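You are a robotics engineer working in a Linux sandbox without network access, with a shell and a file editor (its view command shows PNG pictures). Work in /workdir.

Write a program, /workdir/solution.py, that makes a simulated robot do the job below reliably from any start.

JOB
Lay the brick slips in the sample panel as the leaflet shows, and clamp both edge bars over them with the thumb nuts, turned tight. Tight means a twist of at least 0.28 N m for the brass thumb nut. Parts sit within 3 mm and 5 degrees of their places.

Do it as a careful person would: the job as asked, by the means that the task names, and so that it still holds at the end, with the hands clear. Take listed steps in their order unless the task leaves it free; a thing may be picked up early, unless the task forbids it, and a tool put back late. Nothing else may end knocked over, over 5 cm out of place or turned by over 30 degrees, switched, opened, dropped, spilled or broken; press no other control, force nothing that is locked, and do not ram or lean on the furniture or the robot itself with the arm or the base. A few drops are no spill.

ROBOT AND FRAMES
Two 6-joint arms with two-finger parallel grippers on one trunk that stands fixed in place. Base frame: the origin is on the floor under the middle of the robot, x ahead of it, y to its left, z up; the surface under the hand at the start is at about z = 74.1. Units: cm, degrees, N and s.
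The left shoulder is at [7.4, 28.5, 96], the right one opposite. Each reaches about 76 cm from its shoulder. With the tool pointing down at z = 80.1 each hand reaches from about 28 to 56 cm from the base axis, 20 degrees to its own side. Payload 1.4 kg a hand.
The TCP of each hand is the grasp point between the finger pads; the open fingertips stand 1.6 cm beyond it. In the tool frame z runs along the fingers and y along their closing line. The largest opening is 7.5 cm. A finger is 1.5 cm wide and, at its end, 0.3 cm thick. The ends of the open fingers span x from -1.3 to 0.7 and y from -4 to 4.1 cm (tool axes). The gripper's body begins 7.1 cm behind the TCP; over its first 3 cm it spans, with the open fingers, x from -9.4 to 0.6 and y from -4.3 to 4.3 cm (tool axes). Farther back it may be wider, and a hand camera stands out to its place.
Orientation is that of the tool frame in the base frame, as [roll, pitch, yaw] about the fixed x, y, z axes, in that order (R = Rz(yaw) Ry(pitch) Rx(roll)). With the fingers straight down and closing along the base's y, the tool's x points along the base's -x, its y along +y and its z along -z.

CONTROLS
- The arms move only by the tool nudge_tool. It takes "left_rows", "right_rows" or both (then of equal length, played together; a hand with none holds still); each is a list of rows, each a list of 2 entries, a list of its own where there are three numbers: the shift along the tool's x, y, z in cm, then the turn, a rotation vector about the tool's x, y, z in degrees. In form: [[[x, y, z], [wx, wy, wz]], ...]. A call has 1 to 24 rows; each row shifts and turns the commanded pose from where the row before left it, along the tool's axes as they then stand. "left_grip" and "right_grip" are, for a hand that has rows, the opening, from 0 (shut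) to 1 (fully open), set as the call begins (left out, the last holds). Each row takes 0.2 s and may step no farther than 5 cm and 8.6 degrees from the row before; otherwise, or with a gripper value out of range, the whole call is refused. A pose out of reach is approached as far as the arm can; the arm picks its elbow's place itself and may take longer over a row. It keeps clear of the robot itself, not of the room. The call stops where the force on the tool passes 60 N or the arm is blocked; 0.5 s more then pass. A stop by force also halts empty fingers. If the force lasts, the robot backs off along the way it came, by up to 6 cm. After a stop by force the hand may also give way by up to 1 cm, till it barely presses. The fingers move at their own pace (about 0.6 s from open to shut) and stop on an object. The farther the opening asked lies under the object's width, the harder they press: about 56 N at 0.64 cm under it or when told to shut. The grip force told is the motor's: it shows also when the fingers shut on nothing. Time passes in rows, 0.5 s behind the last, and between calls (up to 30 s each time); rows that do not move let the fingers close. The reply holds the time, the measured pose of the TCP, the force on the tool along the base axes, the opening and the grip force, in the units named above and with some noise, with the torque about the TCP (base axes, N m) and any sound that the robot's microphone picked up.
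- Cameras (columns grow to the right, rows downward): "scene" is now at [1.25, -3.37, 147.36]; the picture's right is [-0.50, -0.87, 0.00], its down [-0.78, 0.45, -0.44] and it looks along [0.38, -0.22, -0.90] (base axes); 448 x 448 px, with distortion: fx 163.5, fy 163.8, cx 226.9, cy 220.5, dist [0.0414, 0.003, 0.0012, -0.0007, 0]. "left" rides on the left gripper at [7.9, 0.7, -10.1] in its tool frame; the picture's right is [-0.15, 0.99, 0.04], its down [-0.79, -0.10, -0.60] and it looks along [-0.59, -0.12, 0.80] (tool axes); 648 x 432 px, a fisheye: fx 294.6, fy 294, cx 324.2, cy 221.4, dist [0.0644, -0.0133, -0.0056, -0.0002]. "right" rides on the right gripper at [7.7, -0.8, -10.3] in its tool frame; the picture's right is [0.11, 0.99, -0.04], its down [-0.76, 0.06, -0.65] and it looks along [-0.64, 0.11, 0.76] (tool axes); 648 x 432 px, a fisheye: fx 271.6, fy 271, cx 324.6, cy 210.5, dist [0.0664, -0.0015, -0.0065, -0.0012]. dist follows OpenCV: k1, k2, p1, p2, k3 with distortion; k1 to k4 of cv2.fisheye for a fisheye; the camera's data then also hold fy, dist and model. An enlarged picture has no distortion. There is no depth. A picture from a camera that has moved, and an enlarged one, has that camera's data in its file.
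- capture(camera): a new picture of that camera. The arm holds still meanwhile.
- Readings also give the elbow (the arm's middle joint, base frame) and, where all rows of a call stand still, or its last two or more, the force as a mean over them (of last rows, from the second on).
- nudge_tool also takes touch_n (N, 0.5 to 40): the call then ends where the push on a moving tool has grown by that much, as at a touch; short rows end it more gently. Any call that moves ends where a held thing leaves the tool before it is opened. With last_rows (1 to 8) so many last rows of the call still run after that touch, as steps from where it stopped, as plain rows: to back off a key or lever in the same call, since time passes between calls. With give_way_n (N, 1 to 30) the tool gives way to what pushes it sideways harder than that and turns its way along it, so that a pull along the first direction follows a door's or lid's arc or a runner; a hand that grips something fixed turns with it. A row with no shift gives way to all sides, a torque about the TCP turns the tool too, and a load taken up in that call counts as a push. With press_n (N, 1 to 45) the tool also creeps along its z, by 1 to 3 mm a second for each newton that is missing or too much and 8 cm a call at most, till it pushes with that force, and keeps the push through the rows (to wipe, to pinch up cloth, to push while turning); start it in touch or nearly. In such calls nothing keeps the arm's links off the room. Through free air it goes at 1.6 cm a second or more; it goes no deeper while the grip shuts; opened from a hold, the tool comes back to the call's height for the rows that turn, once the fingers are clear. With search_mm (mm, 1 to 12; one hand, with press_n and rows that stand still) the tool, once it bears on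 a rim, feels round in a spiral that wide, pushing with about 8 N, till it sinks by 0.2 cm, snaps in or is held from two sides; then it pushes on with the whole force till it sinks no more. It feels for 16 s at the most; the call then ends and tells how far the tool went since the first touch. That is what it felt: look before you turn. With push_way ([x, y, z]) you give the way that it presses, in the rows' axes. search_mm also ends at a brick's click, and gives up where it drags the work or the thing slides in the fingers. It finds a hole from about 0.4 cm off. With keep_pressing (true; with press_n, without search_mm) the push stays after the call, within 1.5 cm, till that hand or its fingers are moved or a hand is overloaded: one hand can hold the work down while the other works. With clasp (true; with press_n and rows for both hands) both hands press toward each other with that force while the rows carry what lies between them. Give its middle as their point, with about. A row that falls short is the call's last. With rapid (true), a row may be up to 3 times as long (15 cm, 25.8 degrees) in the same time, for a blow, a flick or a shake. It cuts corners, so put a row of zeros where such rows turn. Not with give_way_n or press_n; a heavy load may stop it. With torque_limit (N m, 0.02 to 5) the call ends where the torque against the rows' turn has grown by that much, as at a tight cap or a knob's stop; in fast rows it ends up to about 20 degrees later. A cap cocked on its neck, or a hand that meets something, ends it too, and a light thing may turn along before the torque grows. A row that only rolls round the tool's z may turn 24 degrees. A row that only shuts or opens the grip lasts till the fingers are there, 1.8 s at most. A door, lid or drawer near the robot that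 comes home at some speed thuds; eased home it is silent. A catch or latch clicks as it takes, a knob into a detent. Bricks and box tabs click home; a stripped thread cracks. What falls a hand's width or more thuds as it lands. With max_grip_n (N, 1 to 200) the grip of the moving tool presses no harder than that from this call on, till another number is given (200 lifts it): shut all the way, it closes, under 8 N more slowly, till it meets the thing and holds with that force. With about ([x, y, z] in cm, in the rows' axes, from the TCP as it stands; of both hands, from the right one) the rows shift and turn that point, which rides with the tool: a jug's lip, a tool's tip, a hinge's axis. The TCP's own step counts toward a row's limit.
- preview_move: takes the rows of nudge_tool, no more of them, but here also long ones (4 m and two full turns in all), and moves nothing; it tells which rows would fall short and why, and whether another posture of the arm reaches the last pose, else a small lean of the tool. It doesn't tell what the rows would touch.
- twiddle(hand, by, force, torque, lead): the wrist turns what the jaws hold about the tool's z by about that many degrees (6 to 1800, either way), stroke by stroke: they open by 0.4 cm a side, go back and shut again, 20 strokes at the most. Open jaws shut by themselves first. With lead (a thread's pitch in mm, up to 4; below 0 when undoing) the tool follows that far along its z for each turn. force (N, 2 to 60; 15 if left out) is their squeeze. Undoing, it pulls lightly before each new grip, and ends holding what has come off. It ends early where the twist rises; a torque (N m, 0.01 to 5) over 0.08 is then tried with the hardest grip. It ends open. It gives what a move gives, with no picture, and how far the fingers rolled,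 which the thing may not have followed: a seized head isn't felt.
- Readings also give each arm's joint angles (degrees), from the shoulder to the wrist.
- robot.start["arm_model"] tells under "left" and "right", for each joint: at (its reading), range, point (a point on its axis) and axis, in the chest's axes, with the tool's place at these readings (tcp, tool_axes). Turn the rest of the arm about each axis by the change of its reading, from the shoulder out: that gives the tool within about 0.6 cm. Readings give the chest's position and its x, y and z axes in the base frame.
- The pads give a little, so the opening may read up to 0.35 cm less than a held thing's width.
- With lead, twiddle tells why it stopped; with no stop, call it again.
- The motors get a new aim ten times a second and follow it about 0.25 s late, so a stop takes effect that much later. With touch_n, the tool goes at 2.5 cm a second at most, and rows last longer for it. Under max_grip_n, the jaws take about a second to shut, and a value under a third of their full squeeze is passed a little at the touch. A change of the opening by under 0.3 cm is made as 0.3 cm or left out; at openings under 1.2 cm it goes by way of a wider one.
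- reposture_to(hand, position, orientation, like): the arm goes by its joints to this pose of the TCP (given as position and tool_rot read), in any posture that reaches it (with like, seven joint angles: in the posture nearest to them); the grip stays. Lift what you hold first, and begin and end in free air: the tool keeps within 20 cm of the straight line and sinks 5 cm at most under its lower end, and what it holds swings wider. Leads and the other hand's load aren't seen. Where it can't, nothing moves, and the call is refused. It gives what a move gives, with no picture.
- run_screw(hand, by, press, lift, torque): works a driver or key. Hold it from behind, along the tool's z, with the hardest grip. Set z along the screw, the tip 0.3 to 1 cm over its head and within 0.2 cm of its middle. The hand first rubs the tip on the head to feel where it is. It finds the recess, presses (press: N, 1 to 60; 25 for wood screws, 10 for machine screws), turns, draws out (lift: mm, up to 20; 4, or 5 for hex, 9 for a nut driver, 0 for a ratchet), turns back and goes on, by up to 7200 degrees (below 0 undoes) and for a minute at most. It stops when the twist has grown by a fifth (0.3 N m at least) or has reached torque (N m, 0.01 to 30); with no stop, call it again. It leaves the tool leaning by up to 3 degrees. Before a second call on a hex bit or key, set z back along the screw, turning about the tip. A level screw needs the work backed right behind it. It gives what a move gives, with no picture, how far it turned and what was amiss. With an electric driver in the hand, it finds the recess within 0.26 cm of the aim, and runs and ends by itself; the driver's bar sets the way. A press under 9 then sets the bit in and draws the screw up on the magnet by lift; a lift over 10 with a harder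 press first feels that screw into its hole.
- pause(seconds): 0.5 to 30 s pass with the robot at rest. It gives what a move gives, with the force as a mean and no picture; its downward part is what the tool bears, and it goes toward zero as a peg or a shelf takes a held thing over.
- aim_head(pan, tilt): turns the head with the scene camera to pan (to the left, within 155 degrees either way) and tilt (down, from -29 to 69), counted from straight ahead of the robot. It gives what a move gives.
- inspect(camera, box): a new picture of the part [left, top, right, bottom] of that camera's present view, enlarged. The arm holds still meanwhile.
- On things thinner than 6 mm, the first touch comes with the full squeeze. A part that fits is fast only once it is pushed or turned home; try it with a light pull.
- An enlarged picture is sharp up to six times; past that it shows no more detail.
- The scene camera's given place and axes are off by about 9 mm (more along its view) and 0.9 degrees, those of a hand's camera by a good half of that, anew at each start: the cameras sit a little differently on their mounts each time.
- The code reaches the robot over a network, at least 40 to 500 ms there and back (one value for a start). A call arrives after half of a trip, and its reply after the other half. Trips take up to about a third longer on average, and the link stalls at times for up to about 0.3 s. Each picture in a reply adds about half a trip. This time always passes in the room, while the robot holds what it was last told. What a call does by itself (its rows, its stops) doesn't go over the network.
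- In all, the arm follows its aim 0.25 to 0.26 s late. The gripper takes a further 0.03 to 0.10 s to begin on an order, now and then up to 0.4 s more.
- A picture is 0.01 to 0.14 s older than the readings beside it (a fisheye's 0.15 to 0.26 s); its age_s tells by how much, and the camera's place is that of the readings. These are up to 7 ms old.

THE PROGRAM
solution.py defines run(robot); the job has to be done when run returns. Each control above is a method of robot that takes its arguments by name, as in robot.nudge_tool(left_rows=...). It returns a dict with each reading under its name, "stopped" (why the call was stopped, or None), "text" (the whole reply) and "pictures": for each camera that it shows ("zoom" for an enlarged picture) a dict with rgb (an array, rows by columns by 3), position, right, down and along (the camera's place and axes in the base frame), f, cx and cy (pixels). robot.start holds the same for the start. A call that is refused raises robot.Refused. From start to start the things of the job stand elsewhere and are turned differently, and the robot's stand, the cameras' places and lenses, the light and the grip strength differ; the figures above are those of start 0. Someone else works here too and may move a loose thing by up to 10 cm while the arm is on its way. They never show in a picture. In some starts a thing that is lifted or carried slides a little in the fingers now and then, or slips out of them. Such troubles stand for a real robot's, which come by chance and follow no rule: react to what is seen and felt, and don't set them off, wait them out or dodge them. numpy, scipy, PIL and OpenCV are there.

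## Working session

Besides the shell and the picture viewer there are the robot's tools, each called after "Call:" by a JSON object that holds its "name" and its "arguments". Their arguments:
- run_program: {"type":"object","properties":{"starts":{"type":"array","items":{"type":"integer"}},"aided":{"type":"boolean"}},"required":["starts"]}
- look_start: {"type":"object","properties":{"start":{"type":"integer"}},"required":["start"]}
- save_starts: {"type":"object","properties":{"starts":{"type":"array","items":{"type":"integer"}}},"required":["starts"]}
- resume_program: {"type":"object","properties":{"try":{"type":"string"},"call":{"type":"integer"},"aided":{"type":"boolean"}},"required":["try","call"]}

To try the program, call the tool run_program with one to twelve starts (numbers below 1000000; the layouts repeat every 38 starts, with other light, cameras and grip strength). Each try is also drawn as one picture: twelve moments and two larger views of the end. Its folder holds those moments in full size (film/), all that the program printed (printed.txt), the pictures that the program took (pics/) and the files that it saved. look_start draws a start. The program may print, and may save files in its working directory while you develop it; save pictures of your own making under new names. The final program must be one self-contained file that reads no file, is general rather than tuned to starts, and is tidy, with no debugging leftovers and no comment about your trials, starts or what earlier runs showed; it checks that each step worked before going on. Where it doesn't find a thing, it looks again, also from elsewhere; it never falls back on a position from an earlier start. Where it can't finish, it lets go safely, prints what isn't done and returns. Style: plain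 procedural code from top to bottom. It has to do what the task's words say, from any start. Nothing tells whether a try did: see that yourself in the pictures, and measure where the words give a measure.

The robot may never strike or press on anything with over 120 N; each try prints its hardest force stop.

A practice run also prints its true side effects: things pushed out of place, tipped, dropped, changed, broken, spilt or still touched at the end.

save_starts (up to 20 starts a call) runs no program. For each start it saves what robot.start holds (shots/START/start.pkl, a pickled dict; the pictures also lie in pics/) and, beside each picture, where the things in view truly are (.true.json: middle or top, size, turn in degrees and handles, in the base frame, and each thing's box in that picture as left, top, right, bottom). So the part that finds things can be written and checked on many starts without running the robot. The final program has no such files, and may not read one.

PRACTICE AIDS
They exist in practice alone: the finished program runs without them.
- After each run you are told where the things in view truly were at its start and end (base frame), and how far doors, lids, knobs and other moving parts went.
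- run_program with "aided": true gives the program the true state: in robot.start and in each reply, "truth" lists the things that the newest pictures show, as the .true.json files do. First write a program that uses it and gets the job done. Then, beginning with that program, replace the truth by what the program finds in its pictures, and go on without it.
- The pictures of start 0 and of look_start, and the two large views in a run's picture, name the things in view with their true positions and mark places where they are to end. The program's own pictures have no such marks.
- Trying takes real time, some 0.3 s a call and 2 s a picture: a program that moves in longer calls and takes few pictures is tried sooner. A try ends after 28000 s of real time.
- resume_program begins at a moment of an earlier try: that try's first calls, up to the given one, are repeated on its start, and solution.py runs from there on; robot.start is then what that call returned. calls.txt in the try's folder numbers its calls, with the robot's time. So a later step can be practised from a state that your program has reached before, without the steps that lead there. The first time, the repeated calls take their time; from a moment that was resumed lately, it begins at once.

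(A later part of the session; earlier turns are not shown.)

```bash
cd /workdir && cat src/e_arm.py; cat exp/n10.py exp/u.py; cat tools/ld.py tools/simplan.py
```

```text
# ---------------------------------------------------------------- moving an arm

def note(hand, reply):
    """Keeps an arm's readings. The first joint has play, so it trails its motor."""
    arm, read = arms[hand], pose(reply[hand + "_position"])
    read[:3, :3] = Rotation.from_euler("xyz", reply[hand + "_tool_rot"], degrees=True).as_matrix()
    joints = joints_for(hand, read)[0]
    swung = joints[0] - arm.get("joints", joints)[0]
    arm.update(read=read, joints=joints, opening=reply[hand + "_opening"], twist=reply[hand + "_wrist_torque"][2],
               trail=np.clip(arm.get("trail", 0) - swung / BASE_PLAY, -1, 1))


def hand_pose(hand, then=None):
    """Where the fingers are now, or were at earlier readings."""
    arm = arms[hand]
    readings = then or arm
    return true_pose(hand, arm["errors"], readings["joints"] + [readings["trail"] * BASE_PLAY, 0, 0, 0, 0, 0])


def commanded(hand):
    """Where the motors are sent: beyond the aim by what friction holds each joint back, and by
    what it gives under the force that the fingertips are to push with."""
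    arm = arms[hand]
    joints = joints_for(hand, arm["aim"])[0]
    tips = (link_poses(hand, joints + np.eye(7, 6))[-1] @ pose(FINGERTIP))[:, :3, 3]
    torques = (tips[:6] - tips[6]) @ arm["push"] / np.radians(100)
    return link_poses(hand, joints + arm["drag"] + JOINT_GIVE * torques)[-1]


def send(robot, hand, aims, opening=None, push=(0, 0, 0), **options):
    """Leads the arm through the aims, which are poses as it reads them. Tells whether it got
    through without a stop."""
    arm, rows = arms[hand], []
    for aim in aims:
        before, change = commanded(hand), joints_for(hand, aim)[0] - joints_for(hand, arm["aim"])[0]
        full = JOINT_DRAG * [1, to_polar(hand, aim)[1] / 45, 1, 1, 1, 1]
        arm.update(aim=aim, drag=np.clip(arm["drag"] + 3 * change, -full, full), push=np.clip(push, arm["push"] - 2, arm["push"] + 2))
        step = inv(before) @ commanded(hand)
        turn = turn_of(step)
        count = int(1 + max(length(step[:3, 3]) / 4.5, length(turn) / (24 if options.get("rapid") else 8)))
        rows += [[(step[:3, 3] / count @ pose(turn=turn * i / count)[:3, :3]).tolist(), (turn / count).tolist()] for i in range(count)]
    if opening is not None:
        options[hand + "_grip"] = float(min(opening / FULL_OPENING, 1))
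    for first in range(0, len(rows), 24):
        reply = robot.nudge_tool(**{hand + "_rows": rows[first:first + 24]}, **options)
        note(hand, reply)
        if reply["stopped"] or "out of reach" in reply["text"]:
            arm.update(aim=arm["read"], push=np.zeros(3))
            if "robot's body" in reply["text"]:
                arm["barred"].append(hand_pose(hand))
            return False
    return True


def set_opening(robot, hand, opening, **options):
    send(robot, hand, [arms[hand]["aim"]] * 6, opening, **options)


def move(robot, hand, goal, **options):
    """Moves the hand straight by what lies between it and the goal. Of the lead that the aim
    already has, only so much is kept, which bounds the push on anything in the way."""
    arm, bound = arms[hand], np.repeat([0.6, 2], 3)
    lead = gap(arm["read"], arm["aim"])
    step = gap(hand_pose(hand), in_reach(hand, goal)) + np.clip(lead, -bound, bound) - lead
    count = int(1 + length(step[:3]) / 1.2)
    return send(robot, hand, [stepped(arm["aim"], step * share) for share in np.linspace(0.2 / count, 1, count + 1)], **options)


def settle(robot, hand, goal, across, height, turn, tries=5):
    """Corrects the hand's pose until it is near enough to the goal."""
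    goal = in_reach(hand, goal)
    for _ in range(tries):
        miss = gap(hand_pose(hand), goal)
        if is_within(miss, across, height, turn):
            return True
        move(robot, hand, goal if abs(miss[2]) > height else raised(goal, -miss[2]))
    return is_within(gap(hand_pose(hand), goal), across, height, turn)


def travel(robot, hand, goal, opening=None):
    """Takes the hand to the goal over everything on the table."""
    arm, goal = arms[hand], in_reach(hand, goal)
    way = route(hand, hand_pose(hand), goal, arm["opening"] if opening is None else opening)
    arm["aim"] = arm["read"]
    through = send(robot, hand, link_poses(hand, readings_for(hand, way)[0])[-1], opening)
    arm["aim"] = arm["read"]
    if not through or not settle(robot, hand, goal, 0.9, 0.9, 3, 3):
        raise Trouble("the arm did not arrive")


def park(robot, hand):
    """Swings the arm aside, clear of the other arm and of the head camera's view."""
    rest = from_polar(hand, np.array([100 * SIDE[hand], 26, 0, 0, 0, 0]))
    if length(gap(hand_pose(hand), rest)[:3]) > 5:
        travel(robot, hand, rest)


# ---------------------------------------------------------------- the hand cameras

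def look(robot, hand):
    """A picture by the hand's camera, with the hand itself and the lens's rim masked."""
    picture, T = prepared(robot.capture(camera=hand)["pictures"][hand]), hand_pose(hand)
    picture["camera"] = T @ arms[hand]["mount"]
    rows, columns = np.indices(picture["usable"].shape)
    picture["usable"][np.hypot(columns - picture["cx"], rows - picture["cy"]) > 1.08 * picture["f"]] = 0
    for finger in finger_points(arms[hand]["opening"]).reshape(2, -1, 3):
        finger = np.vstack([finger, finger[-2:] + [(-2.5, 0, -4), (0, 0.5, -2.4)]])
        face = finger * [1, 0, 1] + xyz(y=np.sign(finger[0, 1]) * arms[hand]["opening"] / 2)
        blot(picture, apply(T, np.vstack([finger, face])), 4)
    for y in np.arange(-12, 12, 2):
        blot(picture, apply(T, [(0.7, y + dy, z) for dy in (0, 2) for z in (-6.8, -11)]), 4)
    return picture


def find_mount(robot, hand):
    """Measures where the camera sits on the hand, from the outline of the open fingers."""
    picture = prepared(robot.capture(camera=hand)["pictures"][hand])
    picture["camera"] = inv(arms[hand]["read"]) @ picture["camera"]
    fingers, score = fit(picture, np.eye(4), finger_edges, (0.7, 0.6, 0.7, 0.06, 0.06, 0.3))
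    return score, inv(fingers) @ picture["camera"]


def calibration_views(hand):
    """Varied hand poses from which the camera sees much of the panel."""
    side, views = SIDE[hand], []
    for along, across, height, yaw, tilt in ((8, -2, 17, -20, 10), (12, 2, 10, -75, 4), (-4, -3, 9, -85, 20), (-6, -4, 10, -10, 10),
                                             (13, -3, 9, 35, -6), (11, 3, 9, 0, 30), (4, -5, 9, -120, 3), (15, -4, 7, -30, 0)):
        middle = world["panel"][:3, 3] + (across, side * along, height)
        toward = (shoulder(hand) - middle) * [1, 1, 0]
        choices = tip_pose(middle + np.arange(0, 14, 2)[:, None] * toward / length(toward), side * yaw, tilt)
        views += list(choices[strain(hand, choices) < 2][:1])
    return views


def show_panel(robot, hand):
    """Shows the panel to a hand's camera from several sides, and keeps the pictures and readings."""
    arm, best, sights = arms[hand], 0, []
    map_obstacles()
    for view in calibration_views(hand):
        travel(robot, hand, view, FULL_OPENING)
        if best < 0.72:
            score, mount = find_mount(robot, hand)
            if score > best:
                best, arm["mount"] = score, mount
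        sights.append({"joints": arm["joints"], "trail": arm["trail"], "picture": look(robot, hand)})
    park(robot, hand)
    arm["sights"] = sights


def solve_errors(hand):
    """Works out from the pictures of the panel where the fingers truly are for given readings."""
    arm = arms[hand]

    def misses(unknowns):
        arm["errors"] = unknowns * ERROR_SPREAD
        rows = [gap(hand_pose(hand, sight), T) / np.repeat([0.08, 0.15], 3) for sight, T in seen]
        return np.concatenate(rows + [unknowns])

    solution = np.zeros(len(ERROR_SPREAD))
    for shift, turn in ((1.2, 2.5), (0.5, 1.0), (0.2, 0.4)):
        seen = []
        for sight in arm["sights"]:
            T, picture = hand_pose(hand, sight), sight["picture"]
            picture["camera"] = T @ arm["mount"]
            panel, score = fit(picture, world["panel"], panel_edges, [shift] * 3 + [turn] * 3, apply(inv(world["panel"]), T[:3, 3]))
            if score > 0.35:
                seen.append((sight, world["panel"] @ inv(panel) @ T))
        if len(seen) < 2:
            raise Trouble(f"the {hand} hand's camera does not find the panel")
        solution = least_squares(misses, solution, loss="soft_l1", f_scale=3, max_nfev=15).x
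        misses(solution)



def NUT_LEAN_COST(s): return np.where(s > 5, 0, 30)

_run=run
def run(robot): _run(Spy(robot))

_run=run
def run(robot): _run(Spy(robot))
import glob,pickle,gzip,sys
exec(''.join(open(f).read() for f in sorted(glob.glob('/workdir/src/[a-g]_*.py'))))
np.set_printoptions(suppress=True, precision=2, linewidth=170)
def states(run):
    f=gzip.open(f'/workdir/runs/{run}/states.pkl.gz');out=[]
    try:
        while True: out.append(pickle.load(f))
    except EOFError: return out
def load(run,n):
    k,w,a=[s for s in states(run) if s[0]==n][-1]
    world.clear();world.update(w);arms.update(a);map_obstacles()
# simplan.py first last : plans whole jobs with ideal skills + noise
exec(open('/workdir/tools/ld.py').read())
import os,time,json
sys.path.insert(0,'/workdir/tools');from truth import truth
NAMES = {'yellow brick slip': 'yellow slip', 'red brick slip': 'red slip', 'brown half slip': 'half slip', 'edge bar': 'edge bar', 'brass thumb nut': 'thumb nut'}
_h=open('/workdir/dev/hooks.py').read();_LAST={};exec(_h[_h.index('def tpose'):_h.index('def true_off')])
if not os.path.exists('/workdir/dev/cals.pkl'):
    cals=[]
    for r in sorted(glob.glob('/workdir/runs/*/states.pkl.gz')):
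        r=r.split('/')[-2]
        if int(r[:3])<48: continue
        n,w,a=states(r)[0]
        pan=[t for t in truth(int(r.split('start')[1])%38) if t['name']=='sample panel'][0]
        cals.append(dict(run=r,scale=w['scale'],z=w['table height'],d=w['panel'][:2,3]-pan['centre'][:2],arms={h:dict(errors=a[h]['errors'],mount=a[h]['mount']) for h in a}))
    pickle.dump(cals,open('/workdir/dev/cals.pkl','wb'))
cals=pickle.load(open('/workdir/dev/cals.pkl','rb'))
O=[];C=[0]
_bp=best_plan
def best_plan(p,parts):
    r=_bp(p,parts);C[0]=r[0]
    if p is plan_room: O.append('ROOM')
    return r
def park_all(*a,**k): pass
def approach(*a): return True
def pick_up(r,h,part,grip): forget(part);arms[h]['load']=part
def set_down(r,h,t): world['parts'].append(dict(kind=arms[h]['load']['kind'],pose=t@pose(xyz(*rng.normal(0,.3,2)),xyz(z=rng.normal(0,1)))));O.append('s%.0f,'%C[0])
def seat_load(r,h,seat,t=None): world['seated'][seat]=seat_pose(seat);O.append('%s%.0f,'%(h[0].upper(),C[0]))
def screw_on(r,h,seat,tilt):
    N=world['panel']@seat_pose(seat);turns=widest_stroke(h,N,turning_grip(tilt));st=strain(h,raised(N,.4)@pose(turn=xyz(z=turns))@turning_grip(tilt),4.2).max()
    seat_load(r,h,seat);O.append('[%.0f/%d/%.0f]'%(tilt,np.ptp(turns),st))
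def slide(r,h,part,press,shift):
    if slant(press)>PAD_TILT+3: shift=shift*1.5/length(shift)
    part['pose']=pose(shift)@part['pose']@pose(xyz(*rng.normal(0,.2,2)),xyz(z=rng.normal(0,1)));O.append('d%.0f/%.0f@%.0f,'%(length(shift),C[0],slant(press)))
import copy
WORLDS=pickle.load(gzip.open('/workdir/dev/worlds.pkl.gz'))
def setup(s):
    global rng
    rng=np.random.default_rng(s);c=cals[rng.integers(len(cals))];k=rng.choice([k for k in sorted(WORLDS) if k%38==s%38])
    world.clear();world.update(copy.deepcopy(WORLDS[k]),failures=0,chance=np.random.default_rng(0));O.append('w%d '%k)
    for h in SIDE:
        arms[h]=dict(copy.deepcopy(c['arms'][h]),barred=[]);arms[h]['errors'][9:12]+=np.r_[world['d']-c['d'],table_height()-c['z']]
    if rng.random()<.5:
        p=world['parts'][rng.integers(len(world['parts']))];map_obstacles(p)
        for _ in range(50):
            a=rng.uniform(0,7);T=pose(rng.uniform(4,10)*xyz(np.cos(a),np.sin(a)))@p['pose']
            if room_round(p['kind'],T)>.8 and map_value(world['table'],T[:3,3]) and 22<T[0,3]<68: p['pose']=T;O.append('moved '+p['kind'][0]);break
    return c
def job(s):
    O.clear();t=time.time();c=setup(s)
    for kind in KINDS:
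        O.append(' '+kind[0].upper()+':')
        while loose_parts(kind):
            for world['failures'] in range(5):
                try: seat_one(None,kind);break
                except Trouble as e:
                    O.append('!'+str(e)[:8]);world['parts']=KEEP[0]
            else: O.append(' STUCK');print(s,s%38,c['run'],''.join(O),flush=True);return
    print(s,s%38,''.join(O),'%.0fs'%(time.time()-t),flush=True)
KEEP=[0];_adv=advance
def advance(r,kind):
    KEEP[0]=list(world['parts']);_adv(r,kind);KEEP[0]=list(world['parts'])
if __name__=='__main__' and len(sys.argv)>2:
    for s in range(*map(int,sys.argv[1:])): job(s)
def draw_map(fn='/tmp/a.png'):
    map_obstacles();im=np.dstack([np.clip(world['heights']*50,0,255)]*3).astype(np.uint8);im[...,0]=np.maximum(im[...,0],90*world['table'])
    for p in world['parts']: im[footprint(p['kind'],p['pose'])]=(0,0,255)
    im=cv2.resize(im[250:40:-1,360:10:-1],None,fx=3,fy=3,interpolation=0)
    if fn: cv2.imwrite(fn,im)
    return im
```

```bash
cd /workdir && cat src/a_geom.py | sed -n 1,230p
```

```text
"""Lays the brick slips in the sample panel and clamps the edge bars with the thumb nuts.

The head camera finds the panel and the parts. Each arm is then calibrated on the panel with its
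own camera, which also guides every grip and every placing and checks the result.
Units are cm and degrees; a pose is a 4 x 4 matrix. A part's own frame lies in the middle of its
underside, with x along its length.
"""
from contextlib import suppress

import cv2
import numpy as np
from scipy.optimize import least_squares, linprog
from scipy.spatial.transform import Rotation

# The kit at scale 1. Its true scale is measured.
SIZE = {"yellow slip": (19.4, 5.7, 1.5), "red slip": (19.4, 5.7, 1.5), "half slip": (9.2, 5.7, 1.5),
        "edge bar": (20.0, 3.8, 1.0), "thumb nut": (2.6, 2.6, 1.5),
        "panel": (45.2, 20.8, 1.86), "rail": (2.32, 20.8, 2.6), "stud": (1.2, 1.2, 4.35)}
RAIL_X, STUD_X, PIN_Y, POCKET_RIM, POCKET_PLAY = 21.46, 21.2, 7.0, 1.6, 0.14
# A nut's knurled head stands on a collar: the collar's radius and height, and the height of the head's middle.
COLLAR_RADIUS, COLLAR_HEIGHT, NUT_HEAD = 0.78, 0.5, 1.0
# The leaflet's steps in their order: part, place on the panel, turn.
SEATS = ([("yellow slip", (x, 0, 1.1), 0) for x in (-10.2, 10.2)]
         + [("red slip", (0, y, 1.1), 0) for y in (-6.7, 6.7)]
         + [("half slip", (x, y, 1.1), 0) for x in (-15.3, 15.3) for y in (-6.7, 6.7)]
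         + [("edge bar", (x, 0, 2.6), 90) for x in (-STUD_X, STUD_X)]
         + [("thumb nut", (x, 0, 3.6), 0) for x in (-STUD_X, STUD_X)])
KINDS = list(dict.fromkeys(kind for kind, _, _ in SEATS))

# The robot.
ROUGH_TABLE_HEIGHT = 74.1  # only a first guess: the head camera measures it
SIDE = {"left": 1, "right": -1}
JOINT_RANGE = np.array([[-148, 173], [-37, 118], [2, 175], [-88, 88], [2, 178], [-118, 118]])
WRIST_TO_TCP = np.array([4.4, 0, 16.63])
FINGERTIP = np.array([0, 0, 1.6])
FULL_OPENING = 7.5
BASE_PLAY = 0.14
PAD_GIVE = 0.04
JOINT_DRAG = np.array([0.18, 0.52, 0.1, 0.23, 0.21, 0.33])
JOINT_GIVE = np.degrees(1 / np.array([80, 80, 80, 10, 10, 10]))  # degrees for each N m
DOWN = np.diag([-1.0, 1.0, -1.0, 1.0])

# What is known of the room and of each arm; run() fills both.
world = {}
arms = {}


class Trouble(Exception):
    """A step did not work."""


# ---------------------------------------------------------------- geometry

def pose(place=(0, 0, 0), turn=(0, 0, 0)):
    """Poses from places and rotation vectors."""
    place, turn = np.broadcast_arrays(np.asarray(place, float), np.asarray(turn, float))
    T = np.zeros(place.shape[:-1] + (4, 4))
    T[..., :3, :3] = Rotation.from_rotvec(np.radians(turn.reshape(-1, 3))).as_matrix().reshape(place.shape + (3,))
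    T[..., :3, 3] = place
    T[..., 3, 3] = 1
    return T


def xyz(x=0, y=0, z=0):
    return np.stack(np.broadcast_arrays(x, y, z), -1).astype(float)


def inv(T):
    return np.linalg.inv(T)


def length(v):
    return np.linalg.norm(v, axis=-1)


def apply(T, points):
    """Points carried by one pose, or by each of many."""
    return np.asarray(points, float) @ np.swapaxes(T[..., :3, :3], -1, -2) + (T[..., None, :3, 3] if T.ndim > 2 else T[:3, 3])


def turn_of(T):
    return Rotation.from_matrix(T[..., :3, :3].reshape(-1, 3, 3)).as_rotvec(degrees=True).reshape(T.shape[:-2] + (3,))


def slant(T):
    return np.degrees(np.arccos(np.minimum(np.abs(T[..., 2, 2]), 1)))


def gap(A, B):
    """The shift and the turn that lead from A to B, along the outer axes."""
    return np.concatenate([B[..., :3, 3] - A[..., :3, 3], turn_of(B @ inv(A))], -1)


def is_within(miss, across, height, turn):
    return length(miss[:2]) < across and abs(miss[2]) < height and length(miss[3:]) < turn


def stepped(T, step):
    """T after a shift and a turn as gap() gives them."""
    return pose(T[..., :3, 3] + step[..., :3], step[..., 3:]) @ pose(-T[..., :3, 3]) @ T


def raised(T, by):
    return pose(xyz(z=by)) @ T


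def size_of(kind):
    return np.array(SIZE[kind]) * world["scale"]


def corners(kind, margin=0.0):
    """The corners of a part's box: four below, then four on top."""
    x, y, z = size_of(kind) * [0.5, 0.5, 1] + [margin, margin, 0]
    return np.array([(a * x, b * y, c * z) for c in (0, 1) for a, b in ((-1, -1), (1, -1), (1, 1), (-1, 1))])


def stance(tip):
    """A nut that rests tipped over by this angle, with the middle of its head over the origin."""
    radius, _, height = np.multiply(SIZE["thumb nut"], (0.5, 0.5, 1))
    profile = np.array([(COLLAR_RADIUS, 0, 0), (radius, 0, COLLAR_HEIGHT), (radius, 0, height)]) * world["scale"]
    T = pose(turn=(0, tip, 0)) @ pose((0, 0, -NUT_HEAD * world["scale"]))
    return raised(T, -apply(T, profile)[:, 2].min())


def tipping(T):
    """How far a part is tipped over, to the nearest quarter turn."""
    return 90 * round(np.degrees(np.arccos(np.clip(T[2, 2], -1, 1))) / 90)


def ground_under(T):
    """The level pose on which a part rests in its stance."""
    head, ahead = xyz(z=NUT_HEAD * world["scale"]), T[:3, :3] @ stance(tipping(T))[0, :3]
    return pose(apply(T, head) - apply(stance(tipping(T)), head), xyz(z=np.degrees(np.arctan2(ahead[1], ahead[0]))))


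def seat_pose(seat):
    """A seat in the panel's frame."""
    _, place, turn = SEATS[seat]
    return pose(np.array(place) * world["scale"], (0, 0, turn))


def open_seats(kind):
    return [seat for seat in range(len(SEATS)) if SEATS[seat][0] == kind and seat not in world["seated"]]


def loose_parts(kind):
    return [part for part in world["parts"] if part["kind"] == kind]


def is_missing(kind):
    return len(loose_parts(kind)) < len(open_seats(kind))


def forget(part):
    world["parts"] = [other for other in world["parts"] if other is not part]


def table_height():
    return world["table height"]


# ---------------------------------------------------------------- the arm's kinematics

def shoulder(hand):
    return np.array([6.0, 30.0 * SIDE[hand], 96.0])


def link_poses(hand, joints):
    """The poses of the six joints and, last, of the tool."""
    side = SIDE[hand]
    links = ((shoulder(hand), (0, 0, -side)), ((2, 0, 0), (0, 1, 0)), ((0, 0, 26.4), (0, 1, 0)),
             ((-6, 0, 24.5), (0, 1, 0)), ((0, 0, 7.4), (-side, 0, 0)), ((0, 0, 0), (0, 0, -side)))
    angles = joints - [0, 0, 0, 0, 90, 0]
    chain = [np.eye(4)]
    for i, (offset, axis) in enumerate(links):
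        chain.append(chain[-1] @ pose(offset, angles[..., i, None] * axis))
    return chain[1:] + [chain[-1] @ pose(WRIST_TO_TCP)]


def joints_for(hand, T):
    """Joint angles for tool poses, and how much stretch the arm has to spare there."""
    side, R = SIDE[hand], T[..., :3, :3]
    wrist = T[..., :3, 3] - R @ WRIST_TO_TCP - shoulder(hand)
    swing = np.arctan2(wrist[..., 1], wrist[..., 0])
    cos, sin = np.cos(swing), np.sin(swing)
    across = R[..., 1, :] * cos[..., None] - R[..., 0, :] * sin[..., None]
    pitch = np.arctan2(R[..., 0, 2] * cos + R[..., 1, 2] * sin, R[..., 2, 2]) % (2 * np.pi)
    out, up = length(wrist[..., :2]) - 2 - 7.4 * np.sin(pitch), wrist[..., 2] - 7.4 * np.cos(pitch)
    span, upper, fore = np.hypot(out, up), 26.4, np.hypot(24.5, 6)
    bend = np.arccos(np.clip((span ** 2 - upper ** 2 - fore ** 2) / (2 * upper * fore), -1, 1))
    lean = np.arctan2(out, up) - np.arctan2(fore * np.sin(bend), upper + fore * np.cos(bend))
    elbow = bend + np.arctan2(6, 24.5)
    angles = [-side * swing, lean, elbow, pitch - lean - elbow,
              np.pi / 2 + side * np.arcsin(np.clip(across[..., 2], -1, 1)),
              -side * np.arctan2(across[..., 0], across[..., 1])]
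    return np.degrees(np.stack(angles, -1)), upper + fore - span


# An arm's errors: six joint zeros, the sag of three joints, the place and tilt of its foot, and
# the place and tilt of its hand. This is how large each may be.
ERROR_SPREAD = np.array([2, 1.3, 1.3, 2.5, 2.5, 2.5, 0.6, 0.6, 1, 2, 2, 2, 0.6, 0.8, 0.4, 0.3, 0.4, 0.6, 0.6])


def joint_errors(errors, joints):
    upper, fore, wrist = np.moveaxis(np.radians(np.cumsum(joints[..., 1:4], -1)), -1, 0)
    levers = np.stack([26.4 * np.sin(upper), 24.5 * np.sin(fore) - 6 * np.cos(fore), 12 * np.sin(wrist)], -1)
    total = errors[:6] + np.zeros_like(joints)
    total[..., 1:4] += errors[6:9] * np.cumsum(levers[..., ::-1], -1)[..., ::-1] / 30
    return total


def end_errors(hand, errors):
    foot = pose(shoulder(hand) + errors[9:12], xyz(*errors[12:14])) @ pose(-shoulder(hand))
    return foot, pose(errors[14:17], xyz(*errors[17:19]))


def true_pose(hand, errors, joints):
    """Where the fingers are when the joints read so."""
    foot, tool = end_errors(hand, errors)
    return foot @ link_poses(hand, joints + joint_errors(errors, joints))[-1] @ tool


def readings_for(hand, T):
    """What the joints have to read for the fingers to be at T, and the stretch to spare."""
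    errors = arms[hand]["errors"]
    foot, tool = end_errors(hand, errors)
    joints, spare = joints_for(hand, inv(foot) @ T @ inv(tool))
    return joints - joint_errors(errors, joints - joint_errors(errors, joints)), spare
```

```bash
cd /workdir && cat src/c_survey.py; cat dev/hooks.py
```

```text
# ---------------------------------------------------------------- finding things

FAR_ABOVE = np.array([1, 0, 1e3])
MAP_BORDER = 80
CLUTTER_HEIGHT = 5.5
LOOKS = {"yellow slip": "yellow", "red slip": "red", "half slip": "red", "edge bar": "grey", "thumb nut": "brass"}
# What a part must show at least: its weakest side, its fit, the share of it in view and the share in its colour.
SIGNS = {"yellow slip": (0.03, 0.35, 0.65, 0.9), "red slip": (0.03, 0.35, 0.65, 0.95), "half slip": (0.25, 0.5, 0.75, 0.9),
         "edge bar": (0.03, 0.58, 0.65, 0.7), "thumb nut": (0.03, 0.62, 0.9, 0.15)}


def plan_view(pictures):
    """Joins pictures taken from one place into one that looks straight down. At the height of
    the parts' tops it has two pixels to each cell of the map."""
    eye, cell, level = pictures[0]["camera"][:3, 3], MAP_CELL / 2, table_height() + 1.4
    points = xyz(*np.indices(2 * np.array(MAP_SHAPE))) * cell + (*MAP_CORNER, level)
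    rgb, usable = np.zeros(points.shape, np.uint8), np.zeros(points.shape[:2], np.uint8)
    for picture in pictures:
        pixels = project(picture, points)
        seen = sample(cv2.erode(picture["usable"], disc(2), borderValue=0), pixels) > 0
        rgb[seen], usable[seen] = sample(picture["rgb"], pixels)[seen], 1
    cy, cx = (eye[:2] - MAP_CORNER) / cell
    view = prepared(dict(rgb=rgb, position=eye, right=(0, 1, 0), down=(1, 0, 0), along=(0, 0, -1),
                         f=(eye[2] - level) / cell, cx=cx, cy=cy))
    view["usable"] = cv2.erode(usable, disc(3))
    blot(view, TRUNK, 5)
    return view


def edge_maps(view):
    """Maps of how clear an edge there is, for normals 15 degrees apart."""
    slope, maps = np.stack(np.gradient(view["channels"], axis=(0, 1)), -1), []
    for angle in np.radians(np.arange(0, 180, 15)):
        across, along = length(slope @ (np.cos(angle), np.sin(angle))), length(slope @ (np.sin(angle), -np.cos(angle)))
        clear = np.where(view["usable"], across ** 2 / (across ** 2 + 4 * along ** 2 + 0.02 ** 2), 0.2)
        maps.append(np.pad(cv2.GaussianBlur(np.float32(clear), (0, 0), 1.2)[::2, ::2], MAP_BORDER))
    return maps


def best_places(maps, edges, turns, where=True, least=0.0):
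    """Tries a flat edge model all over the map. Gives the poses where it matches, the best first.
    Even the weakest of its four sides has to be clearer than least."""
    best, best_turn = np.zeros((2, *MAP_SHAPE))
    normals = np.degrees(np.arctan2(edges[:, 7], edges[:, 6]))
    sides = np.round(normals / 90).astype(int) % 4
    for turn in turns:
        clear = np.zeros((4, *MAP_SHAPE), np.float32)
        cells = np.round(apply(pose(turn=(0, 0, turn)), edges[:, :3]) / MAP_CELL).astype(int) + MAP_BORDER
        for (x, y, _), normal, side in zip(cells, normals, sides):
            clear[side] += maps[round((normal + turn) / 15) % 12][x:x + MAP_SHAPE[0], y:y + MAP_SHAPE[1]]
        clear /= np.bincount(sides)[:, None, None]
        score = clear.mean(0) * (clear.min(0) > least) * where
        best, best_turn = np.maximum(best, score), np.where(score > best, turn, best_turn)
    peak = (best == cv2.dilate(best, disc(5))) & (best > 0)
    return pose(xyz(*map_points()[peak].T, table_height()), xyz(z=best_turn[peak]))[np.argsort(-best[peak])]


def head_view(robot):
    """The table as the head camera sees it, from a row of enlarged pictures."""
    lens, pictures = robot.start["pictures"]["scene"], []
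    width = int(0.84 * lens["f"])
    top = int(lens["cy"] - 0.42 * width)
    for left in np.linspace(0, lens["rgb"].shape[1] - width, 4).astype(int).tolist():
        picture = prepared(robot.inspect(camera="scene", box=[left, top, left + width, top + width])["pictures"]["zoom"])
        pictures.append(dict(picture, camera=world["head error"] @ picture["camera"]))
    return plan_view(pictures)


def on_map(view, image):
    """What an image of the view shows at each cell of the table top."""
    return sample(np.float32(image), project(view, xyz(*np.moveaxis(map_points(), -1, 0), table_height())))


def table_colour(view):
    bare = (on_map(view, view["usable"]) > 0.9) & world["table"] & (world["room"] > 2)
    if bare.sum() < 100:
        raise Trouble("the table is not in sight")
    return np.percentile(on_map(view, view["channels"])[bare], 40, axis=0)


def colours(view):
    """The view's channels against the grey of the panel, whatever the camera's colour cast."""
    return cv2.GaussianBlur(view["channels"], (0, 0), 1) - table_colour(view) + world["table tint"]


def has_colour(kind, colour):
    light, warm, red = np.moveaxis(colour, -1, 0)
    if LOOKS[kind] == "grey":
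        return (light < 0) & (np.hypot(warm + 0.04, 1.5 * (red + 0.01)) < 0.1)
    if LOOKS[kind] == "red":
        return (red > 0.07) & (red > 0.62 * warm)
    return (warm > 0.06) & (red < 0.62 * warm)


def guess_panel(maps):
    return best_places(maps, panel_edges(FAR_ABOVE)[::3], np.arange(-180, 0, 2))[0]


def set_scale(scale):
    """A larger kit lies farther from the head camera."""
    world["panel"][:3, 3] = world["head"] + (world["panel"][:3, 3] - world["head"]) * scale / world["scale"]
    world.update({"scale": scale, "table height": world["panel"][2, 3]})


def find_panel(robot):
    """Finds the panel. That it lies level gives the error of the head camera's axes, and the
    table's rough height gives a rough scale."""
    view = head_view(robot)
    maps, eye, fits = edge_maps(view), view["camera"][:3, 3], []
    for world["scale"] in np.arange(0.88, 1.16, 0.03):
        fits.append((*fit(view, guess_panel(maps), panel_edges, (0.7, 0.7, 1.5, 0.7, 0.7, 1)), world["scale"]))
    panel, score, world["scale"] = max(fits, key=lambda found: found[1])
    if score < 0.4:
        raise Trouble("the panel is not in sight")
    world["table tint"] = table_colour(view) - top_colour(view, "panel", panel)
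    error = pose(eye, np.degrees(np.cross(panel[:3, 2], (0, 0, 1)))) @ pose(-eye)
    world.update({"panel": error @ panel, "head": eye, "head error": error})
    set_scale(world["scale"] * (eye[2] - table_height()) / (eye[2] - world["panel"][2, 3]))


def is_smooth(colour):
    return length(np.concatenate(np.gradient(colour, axis=(0, 1)), -1)) < 0.02


def is_paper(view, colour):
    """Paper has the hue of the panel. Where it is too bright for the camera, it fades from that to white."""
    tint, hue = world["table tint"][1:], colour[..., 1:]
    white = tint - table_colour(view)[1:]
    fading = np.clip(hue @ white / (white @ white + 1e-6), 0, 1) * (view["rgb"].max(-1) > 240)
    paper = fading[..., None] * white
    return (length(hue - paper) < 0.43 * length(tint - paper)) & (colour[..., 0] > -0.25)


def leaflet_on(hull, border):
    """The leaflet that stands on the near side of a patch: the four corners of its foot and the two of its ridge."""
    sides = np.roll(hull, -1, 0) - hull
    front = np.argmax(sides[:, 1] - 2 * np.abs(sides[:, 0]) - 3 * (hull[:, 0] + sides[:, 0] / 2))
    along = xyz(*sides[front]) / length(sides[front])
    back, border = np.cross(along, (0, 0, 1)), xyz(*(border - hull[front]).T)
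    first, last = np.percentile(border[np.abs(border @ back) < 1.2] @ along, [2, 98])
    profile = np.clip(last - first, 38, 50) * np.array([0 * back, 0.46 * back, 0.23 * back + xyz(z=0.63)])
    return xyz(*hull[front], table_height()) + np.r_[profile + first * along, profile + last * along]


def find_leaflets(view):
    """The standing leaflets: the large patches of paper that have print on them."""
    colour, leaflets = colours(view), []
    paper = (on_map(view, is_paper(view, colour) & view["usable"]) > 0.5) & ~footprint("panel", world["panel"], 1.2)
    paper = cv2.morphologyEx(np.uint8(paper), cv2.MORPH_OPEN, np.ones((3, 3)))
    plain = on_map(view, is_smooth(colour) | (view["usable"] == 0))
    for outline in cv2.findContours(paper, cv2.RETR_EXTERNAL, cv2.CHAIN_APPROX_NONE)[0]:
        hull = MAP_CORNER + MAP_CELL * cv2.approxPolyDP(cv2.convexHull(outline), 2.5, True)[:, 0, ::-1]
        if cv2.contourArea(outline) * MAP_CELL ** 2 > 80 and hull[:, 0].min() > 35:
            inside = cv2.erode(np.uint8(map_patch(hull)), disc(4)) > 0
            if plain[inside].sum() < 0.87 * inside.sum():
                leaflets.append(leaflet_on(hull, MAP_CORNER + MAP_CELL * outline[:, 0, ::-1]))
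    return leaflets


def hide_print(view):
    """Masks the leaflets' pictures of the parts, but not their blank edges, beside which a real part may lie."""
    for leaflet in world["leaflets"]:
        blot(view, 0.98 * leaflet + 0.02 * np.roll(leaflet, 3, 0), 0)


def share(view, mask, kind, T):
    """How much of a part's top lies on the mask."""
    return sample(np.float32(mask), top_pixels(view, kind, T)).mean()


def footprint(kind, T, margin=0.0):
    return map_patch(apply(T, corners(kind, margin)))


def candidates(view, lenience):
    """What has the outline and the colour of a part, as (score, kind, pose), the best first."""
    maps, colour, found = edge_maps(view), colours(view), []
    near = length(map_points() - world["panel"][:2, 3]) < 70
    for kind in filter(is_missing, KINDS):
        least_clear, least_score, least_seen, least_coloured = SIGNS[kind]
        coloured, edges = has_colour(kind, colour) & (view["usable"] > 0), part_edges(kind, FAR_ABOVE, False)
        where = near & (cv2.blur(np.float32(coloured), (13, 13))[::2, ::2] > 0.7 * least_coloured)
        for guess in best_places(maps, edges, np.arange(0, 1 if kind == "thumb nut" else 180, 3), where, least_clear)[:16]:
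            T, score = fit(view, guess, lambda _: edges, (0.4, 0.4, 0.5, 0, 0, 2 * (kind != "thumb nut")))
            seen = share(view, view["usable"], kind, T)
            if score + lenience > least_score and seen > least_seen and share(view, coloured, kind, T) > least_coloured * seen:
                found.append((score + 0.3 * seen, kind, T))
    return sorted(found, key=lambda candidate: -candidate[0])


def overlap(part, others, margin=0.0):
    """The share of a part's footprint that lies on others of its colour, given as (kind, pose)."""
    cells = footprint(part["kind"], part["pose"])
    alike = [footprint(kind, T, margin) for kind, T in others if LOOKS[kind] == LOOKS[part["kind"]]]
    return (cells & np.any(alike, 0)).sum() / max(cells.sum(), 1)


def is_seated(part):
    return overlap(part, [(SEATS[seat][0], world["panel"] @ T) for seat, T in world["seated"].items()], 0.6) > 0.8


def add_part(part):
    """Notes a loose part, if one of its kind is missing and it isn't one that is known already."""
    loose = [(other["kind"], other["pose"]) for other in world["parts"]]
    if is_missing(part["kind"]) and not is_seated(part) and overlap(part, loose) < 0.3:
        world["parts"].append(part)


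def covered(view, bodies, margin):
    """The pixels of a view that bodies, given as (kind, pose), cover."""
    rest = dict(view, usable=np.ones_like(view["usable"]))
    for kind, T in bodies:
        blot(rest, apply(T, corners(kind)), margin)
    return rest["usable"] == 0


def note_backdrop(view):
    """Keeps the colours of the table without the loose parts, and of the panel as it is now."""
    backdrop, panel = world.setdefault("backdrop", colours(view)), covered(view, [("panel", world["panel"])], 15)
    backdrop[panel] = colours(view)[panel]
    backdrop[covered(view, [(part["kind"], part["pose"]) for part in world["parts"]], 4)] = world["table tint"]


def stray_nuts(view):
    """The patches of brass that are not in the backdrop, as candidates: a nut may have tipped or dropped."""
    colour, backdrop = colours(view), world["backdrop"]
    change = length(colour - np.clip(colour, cv2.erode(backdrop, disc(2)), cv2.dilate(backdrop, disc(2))))
    seated = covered(view, [(kind, world["panel"] @ T) for kind, T in panel_solids() if kind == "thumb nut"], 3)
    new = np.float32((change > 0.08) & has_colour("thumb nut", colour) & ~seated & view["usable"])
    _, _, sizes, middles = cv2.connectedComponentsWithStats(np.uint8(cv2.blur(new, (7, 7)) > 0.4))
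    found = [(min(area / 5, 5 / area), "thumb nut", pose(xyz(*MAP_CORNER + middle[::-1] * MAP_CELL / 2, table_height())))
             for area, middle in zip(sizes[:, -1] * MAP_CELL ** 2 / 4, middles) if 1 < area < 20]
    return sorted(found, key=lambda candidate: -candidate[0])


def at_rest(kind, level, balance=(0, 0)):
    """How a part lies under a level pose: on the plane over the panel that is lowest where the part balances."""
    cells, steepest = footprint(kind, level, -0.4), 0 if kind == "thumb nut" else 0.7
    places = apply(inv(level), xyz(*map_points()[cells].T)) * [1, 1, 0] + [0, 0, 1]
    along, across, height = linprog((*balance, 1), -places, -panel_heights()[cells], bounds=[(-steepest, steepest)] * 2 + [(0, 9)]).x
    return raised(level, table_height() + height - level[2, 3]) @ pose(turn=np.degrees(np.arctan([across, -along, 0])))


def is_perched(part):
    return part["pose"][2, 3] > table_height() + 0.5


def note_parts(view, found):
    """Notes the candidates of a view as loose parts. One that lies on the panel is nearer the camera by its height."""
    for _, kind, T in found:
        top = xyz(z=size_of(kind)[2])
        ray, level = apply(T, top) - view["camera"][:3, 3], T
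        for _ in range(2):
            rest = at_rest(kind, level)
            off = apply(rest, top) - apply(T, top)
            level, rest = pose(ray * off[2] / ray[2] - off) @ [level, rest]
        add_part({"kind": kind, "pose": rest})


def map_table(view):
    """Maps the bare table, and as clutter the leaflets and whatever else is not of the kit."""
    for leaflet in world["leaflets"]:
        blot(view, leaflet, 3)
    colour, tint = colours(view), world["table tint"][1:]
    seen = on_map(view, view["usable"]) > 0.9
    bare = seen & (on_map(view, is_smooth(colour) & (colour[..., 1:] @ tint > 0.5 * tint @ tint)) > 0.9)
    panel = footprint("panel", world["panel"], 4)
    kit = np.any([footprint(part["kind"], part["pose"], 2.6) for part in world["parts"]] + [panel], 0)
    _, labels = cv2.connectedComponents(cv2.morphologyEx(np.uint8(bare | panel), cv2.MORPH_OPEN, disc(3)))
    top = np.uint8(map_patch(map_points()[labels == map_value(labels, world["panel"][:3, 3])]))
    things = cv2.morphologyEx(np.uint8(seen & ~bare & ~kit) & cv2.erode(top, disc(5 / MAP_CELL)), cv2.MORPH_OPEN, disc(2))
    world["table"], world["clutter"] = (bare | kit) & (cv2.erode(top, disc(2)) > 0), CLUTTER_HEIGHT * things
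    for leaflet in world["leaflets"]:
        rise = leaflet[2] - leaflet[0]
        height = rise[2] * (1 - np.abs((map_points() - leaflet[2, :2]) @ rise[:2]) / (rise[:2] @ rise[:2]))
        world["clutter"] = np.maximum(world["clutter"], map_patch(leaflet) * height)


def survey(robot):
    """Brings all that is known of the table up to date from the head camera. What is hidden from
    it, or still shows its colour, stays where it was."""
    view = head_view(robot)
    guesses = (world["panel"], guess_panel(edge_maps(view)))
    panel, score = max((fit(view, guess, panel_edges, (0.5, 0.5, 0, 0, 0, 1)) for guess in guesses), key=lambda found: found[1])
    if score > 0.3 and not is_within(gap(world["panel"], panel), 0.3, 1, 0.6):
        world["panel"] = panel
    world["leaflets"] = find_leaflets(view)
    hide_print(view)
    colour = colours(view)
    possible = {kind: has_colour(kind, colour) | (view["usable"] == 0) for kind in KINDS}

    def presence(kind, T):
        return share(view, possible[kind], kind, T) / SIGNS[kind][3]

    world["seated"] = {seat: T for seat, T in world["seated"].items() if presence(SEATS[seat][0], world["panel"] @ T) > 0.25}
    known, world["parts"] = world["parts"], []
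    note_parts(view, candidates(view, 0))
    for part in known:
        if presence(part["kind"], part["pose"]) > 0.8:
            add_part(part)
    if world["gauged"] and not world["nuts' turn"]:
        note_backdrop(view)
        world["nuts' turn"] = not any(map(open_seats, KINDS[:-1]))
    if world["nuts' turn"]:
        note_parts(view, stray_nuts(view))
    map_table(view)



# ======== development hooks (never part of the final file)
import pickle, sys, time, os
np.set_printoptions(suppress=True, precision=2, linewidth=170)
_LOG = open('out.txt', 'w'); _FITS = []; _N = [0]; _LAST = {}
def log(*a):
    print('[%d t%.0f]' % (_N[0], _LAST.get('t', 0)), *a, file=_LOG); _LOG.flush()
class Spy:
    def __init__(s, r): s.r = r; s.start = r.start; s.Refused = r.Refused
    def __getattr__(s, n):
        def f(**k):
            rep = getattr(s.r, n)(**k); _N[0] += 1
            for key in ('t', 'truth'):
                if key in rep: _LAST[key] = rep[key]
            if 't' in rep: _LAST['rep'] = rep
            if rep.get('stopped'): log('STOP', n, rep['stopped'])
            for key in rep:
                if 'sound' in key or 'heard' in key or 'reach' in key: log('SOUND', key, rep[key])
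            if n == 'inspect' and k['camera'] == 'scene':
                p = dict(rep['pictures']['zoom']); p['rgb'] = cv2.imencode('.png', p['rgb'])[1]
                pickle.dump(dict(n=_N[0], box=k['box'], pic=p, truth=rep.get('truth')), open('scene.pkl', 'ab'))
            return rep
        return f
def overlay(picture, T, model, text='', guess=None):
    im = picture['rgb'][..., ::-1].copy(); im[picture['usable'] == 0] //= 2
    for TT, col in ((guess, (255, 80, 0)), (T, (0, 200, 0))):
        if TT is None: continue
        E = model(apply(inv(TT), picture['camera'][:3, 3]))
        for p in project(picture, apply(TT, E[:, :3])):
            if np.abs(p).max() < 2000: cv2.circle(im, (int(p[0] * 16), int(p[1] * 16)), 12 if TT is T else 6, col, -1, cv2.LINE_AA, 4)
    cv2.putText(im, text, (100, im.shape[0] - 10), 0, .6, (0, 255, 255), 2)
    return im
_fit = fit
def fit(picture, guess, model, spread, pivot=(0, 0, 0), tint=None):
    T, s = _fit(picture, guess, model, spread, pivot, tint)
    who = sys._getframe(1).f_code.co_name; loc = sys._getframe(1).f_locals
    if picture.get('model') == 'fisheye':
        meta = {k: v for k, v in picture.items() if k not in ('rgb', 'channels', 'usable')}
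        pickle.dump(dict(i=len(_FITS), who=who, up=sys._getframe(2).f_code.co_name, meta=meta, key=picture['rgb'][100:300:20, 200:400:20].tobytes(), usable=cv2.imencode('.png', picture['usable'])[1],
                         guess=guess, spread=spread, pivot=pivot, T=T, s=s, kind=loc.get('kind'), loose=loc.get('loose'), scale=world['scale'], seated=dict(world['seated'])), open('cases.pkl', 'ab'))
    if picture.get('model') == 'fisheye':
        d = gap(pose(pivot), inv(guess) @ T @ pose(pivot))
        log('   fit#%d' % len(_FITS), who, '%.2f' % s, d)
        _FITS.append(0)
        pickle.dump(cv2.imencode('.jpg', overlay(picture, T, model, '#%d %s %.2f' % (len(_FITS) - 1, who, s)), [1, 85])[1], open('fits.pkl', 'ab'))
    return T, s
NAMES = {'yellow brick slip': 'yellow slip', 'red brick slip': 'red slip', 'brown half slip': 'half slip', 'edge bar': 'edge bar', 'brass thumb nut': 'thumb nut'}
def tpose(t): return pose(t['centre'][:2] + [t['foot_top_z'][0]], (0, 0, t['yaw'] + (90 if t['name'] == 'edge bar' else 0)))
def true_world(tr):
    tr = list({(t['name'], tuple(t['centre'])): t for t in tr if 'centre' in t}.values())
    pan = [t for t in tr if t['name'] == 'sample panel'][0]
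    _LAST['pan'] = pan; world['panel'] = tpose(pan); world['table height'] = world['panel'][2, 3]; world.setdefault('scale', pan['size'][0] / 45.2); world.setdefault('seated', {})
    world['parts'] = [dict(kind=NAMES[t['name']], pose=tpose(t)) for t in tr if t['name'] in NAMES and t['foot_top_z'][0] < table_height() + .5]
    H = np.zeros(MAP_SHAPE); P = np.concatenate([map_points(), H[..., None]], -1)
    for t in tr:
        if t['name'] not in NAMES and t is not pan:
            q = np.abs(apply(inv(tpose(t)), P)); s = np.array(t['size']); ins = (q[..., 0] < s[0] / 2) & (q[..., 1] < s[1] / 2)
            H = np.maximum(H, ins * s[2] * ((1 - q[..., 1] / (s[1] / 2)) if 'leaflet' in t['name'] else 1))
    world['clutter'] = H; world['table'] = P[..., 0] > 17
def true_off(kind, t):
    for x in _LAST.get('truth') or []:
        if x['name'] == 'sample panel': _LAST['pan'] = x
    c = [x for x in _LAST.get('truth') or [] if NAMES.get(x['name']) == kind]
    if not c or 'pan' not in _LAST: return None
    return min([np.r_[apply(inv(tpose(_LAST['pan'])), x['centre']) - t[:3, 3] - (0, 0, size_of(kind)[2] / 2), x['tilt']] for x in c], key=lambda v: length(v[:3]))
def _wrap(name, after):
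    f = globals()[name]
    def g(*a, **k):
        n = _N[0]
        try: r = f(*a, **k)
        except Trouble as e: log('TROUBLE in', name, e); raise
        after(r, _N[0] - n, *a, **k); return r
    globals()[name] = g
_wrap('settle', lambda r, n, robot, h, goal, *a, **k: n and log('  settle', r, n, gap(hand_pose(h), goal)))
_wrap('move', lambda r, n, robot, h, goal, **k: log('  move', gap(hand_pose(h), goal), 'lead', gap(arms[h]['read'], arms[h]['aim'])[:3], _LAST['rep'][h + '_force']))
_wrap('line_up', lambda r, n, robot, h, p, t, *a: log('  lined', n, gap(t, inv(r) @ hand_pose(h) @ arms[h]['load']['pose']), 'true', true_off(arms[h]['load']['kind'], t)))
_wrap('pick_up', lambda r, n, robot, h, part, grip: log('PICKED', h, part['kind'], n, 'vs plan', gap(np.eye(4), grip @ arms[h]['load']['pose']), 'open', arms[h]['opening'], size_of(part['kind'])[1]))
_wrap('seat_load', lambda r, n, robot, h, seat, t: log('SEATED', h, seat, n, gap(t, world['seated'][seat]) if seat in world['seated'] else None, 'true', true_off(SEATS[seat][0], t)))
_wrap('swing', lambda r, n, robot, h, nut, turns, op, **k: log('  swing', r, n, '%.0f' % turns[-1], gap(round_nut(h, nut, turns[-1]), hand_pose(h)), 'Tz', arms[h]['twist'], arms[h]['opening'], _LAST['rep'][h + '_force']))
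_wrap('start_nut', lambda r, n, robot, h, seat, turns: log('STARTED', h, seat, n, turns[0], turns[-1], 'true', true_off('thumb nut', seat_pose(seat))))
_wrap('screw_on', lambda r, n, robot, h, seat, tilt: log('SCREWED', h, seat, n, 'tilt %.0f' % tilt))
_wrap('slide', lambda r, n, robot, h, part, press, shift: log('SLID', h, part['kind'], n, shift, part['pose'][:2, 3]))
_wrap('set_down', lambda r, n, robot, h, spot: log('SETDOWN', h, n, spot[:2, 3]))
_wrap('travel', lambda r, n, robot, h, goal, *a: log('  travel', h, n, goal[:3, 3], arms[h]['joints'].round()))
_wrap('solve_errors', lambda r, n, h: log('CALIBRATED', h, '%.3f' % world['scale'], arms[h]['errors'].round(1)))
_wrap('sight_seated', lambda r, n, robot, h, kind, p, t, d: r[2] and log('PERCHED', gap(t, r[1]), 'true', true_off(kind, t)))
_adv = advance
def advance(robot, kind):
    pickle.dump((_N[0], {k: v for k, v in world.items() if k not in ('heights', 'heights with margin', 'room', 'views', 'backdrop')}, {h: {k: v for k, v in a.items() if k != 'sights'} for h, a in arms.items()}), gzip.open('states.pkl.gz', 'ab'))
    log('ADVANCE', kind)
    return _adv(robot, kind)
import gzip

def _parts(): return [(p['kind'][0], p['pose'][:2, 3].round(1).tolist(), *(['perched'] if is_perched(p) else [])) for p in world['parts']]
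_wrap('survey', lambda r, n, robot: log('SURVEY', sorted(world['seated']), world['panel'][:3, 3], _parts(), 'MISSING' * any(map(is_missing, KINDS))))
_wrap('search', lambda r, n, robot, place: log('SEARCH', place, n, _parts()))
_wrap('gauge', lambda r, n, robot: log('GAUGED', '%.3f' % world['scale'], table_height()))
_wrap('return_to', lambda r, n, robot, part, seat: log('RETURNED', seat))
_wrap('seat_one', lambda r, n, robot, kind: None)
_wrap('tighten', lambda r, n, robot, h, nut, turns, running: log('TIGHTEN', r, n, running, arms[h]['twist']))
_wrap('draw', lambda r, n, robot, h, *a: log('  DRAWN', r))
def true_nuts(): return [(np.round(x['centre'], 1).tolist(), round(x['tilt'])) for x in _LAST.get('truth') or [] if x['name'] == 'brass thumb nut']
_sp = sight_part; _fp = fit_part
def sight_part(robot, h, part, *a):
    global fit, fit_part
    if part['kind'] != 'thumb nut': return _sp(robot, h, part, *a)
    got = []
    def rec(picture, *b):
        r = _fp(picture, *b); got.append((r[1], r[0], picture)); return r
    keep, fit, fit_part, guess = fit, _fit, rec, part['pose']
    try: _sp(robot, h, part, *a)
    finally:
        fit, fit_part = keep, _fp
        s, T, picture = max(got, key=lambda g: g[0])
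        log('NUTSEEN', tipping(T), ground_under(T)[:3, 3] - (0, 0, table_height()), turn_of(ground_under(T))[2].round(), '#%d' % len(_FITS), ' '.join('%.2f' % max([g[0] for g in got if tipping(g[1]) == k] + [0]) for k in (0, 90, 180)), true_nuts())
        meta = {k: v for k, v in picture.items() if k not in ('rgb', 'channels', 'usable')}
        pickle.dump(dict(i=len(_FITS), meta=meta, rgb=cv2.imencode('.png', picture['rgb'])[1], usable=cv2.imencode('.png', picture['usable'])[1], guess=guess, T=T, s=s, scale=world['scale']), open('nutcases.pkl', 'ab'))
        _FITS.append(0)
        pickle.dump(cv2.imencode('.jpg', overlay(picture, T, nut_edges, '#%d nut %d %.2f' % (len(_FITS) - 1, tipping(T), s)), [1, 85])[1], open('fits.pkl', 'ab'))
```

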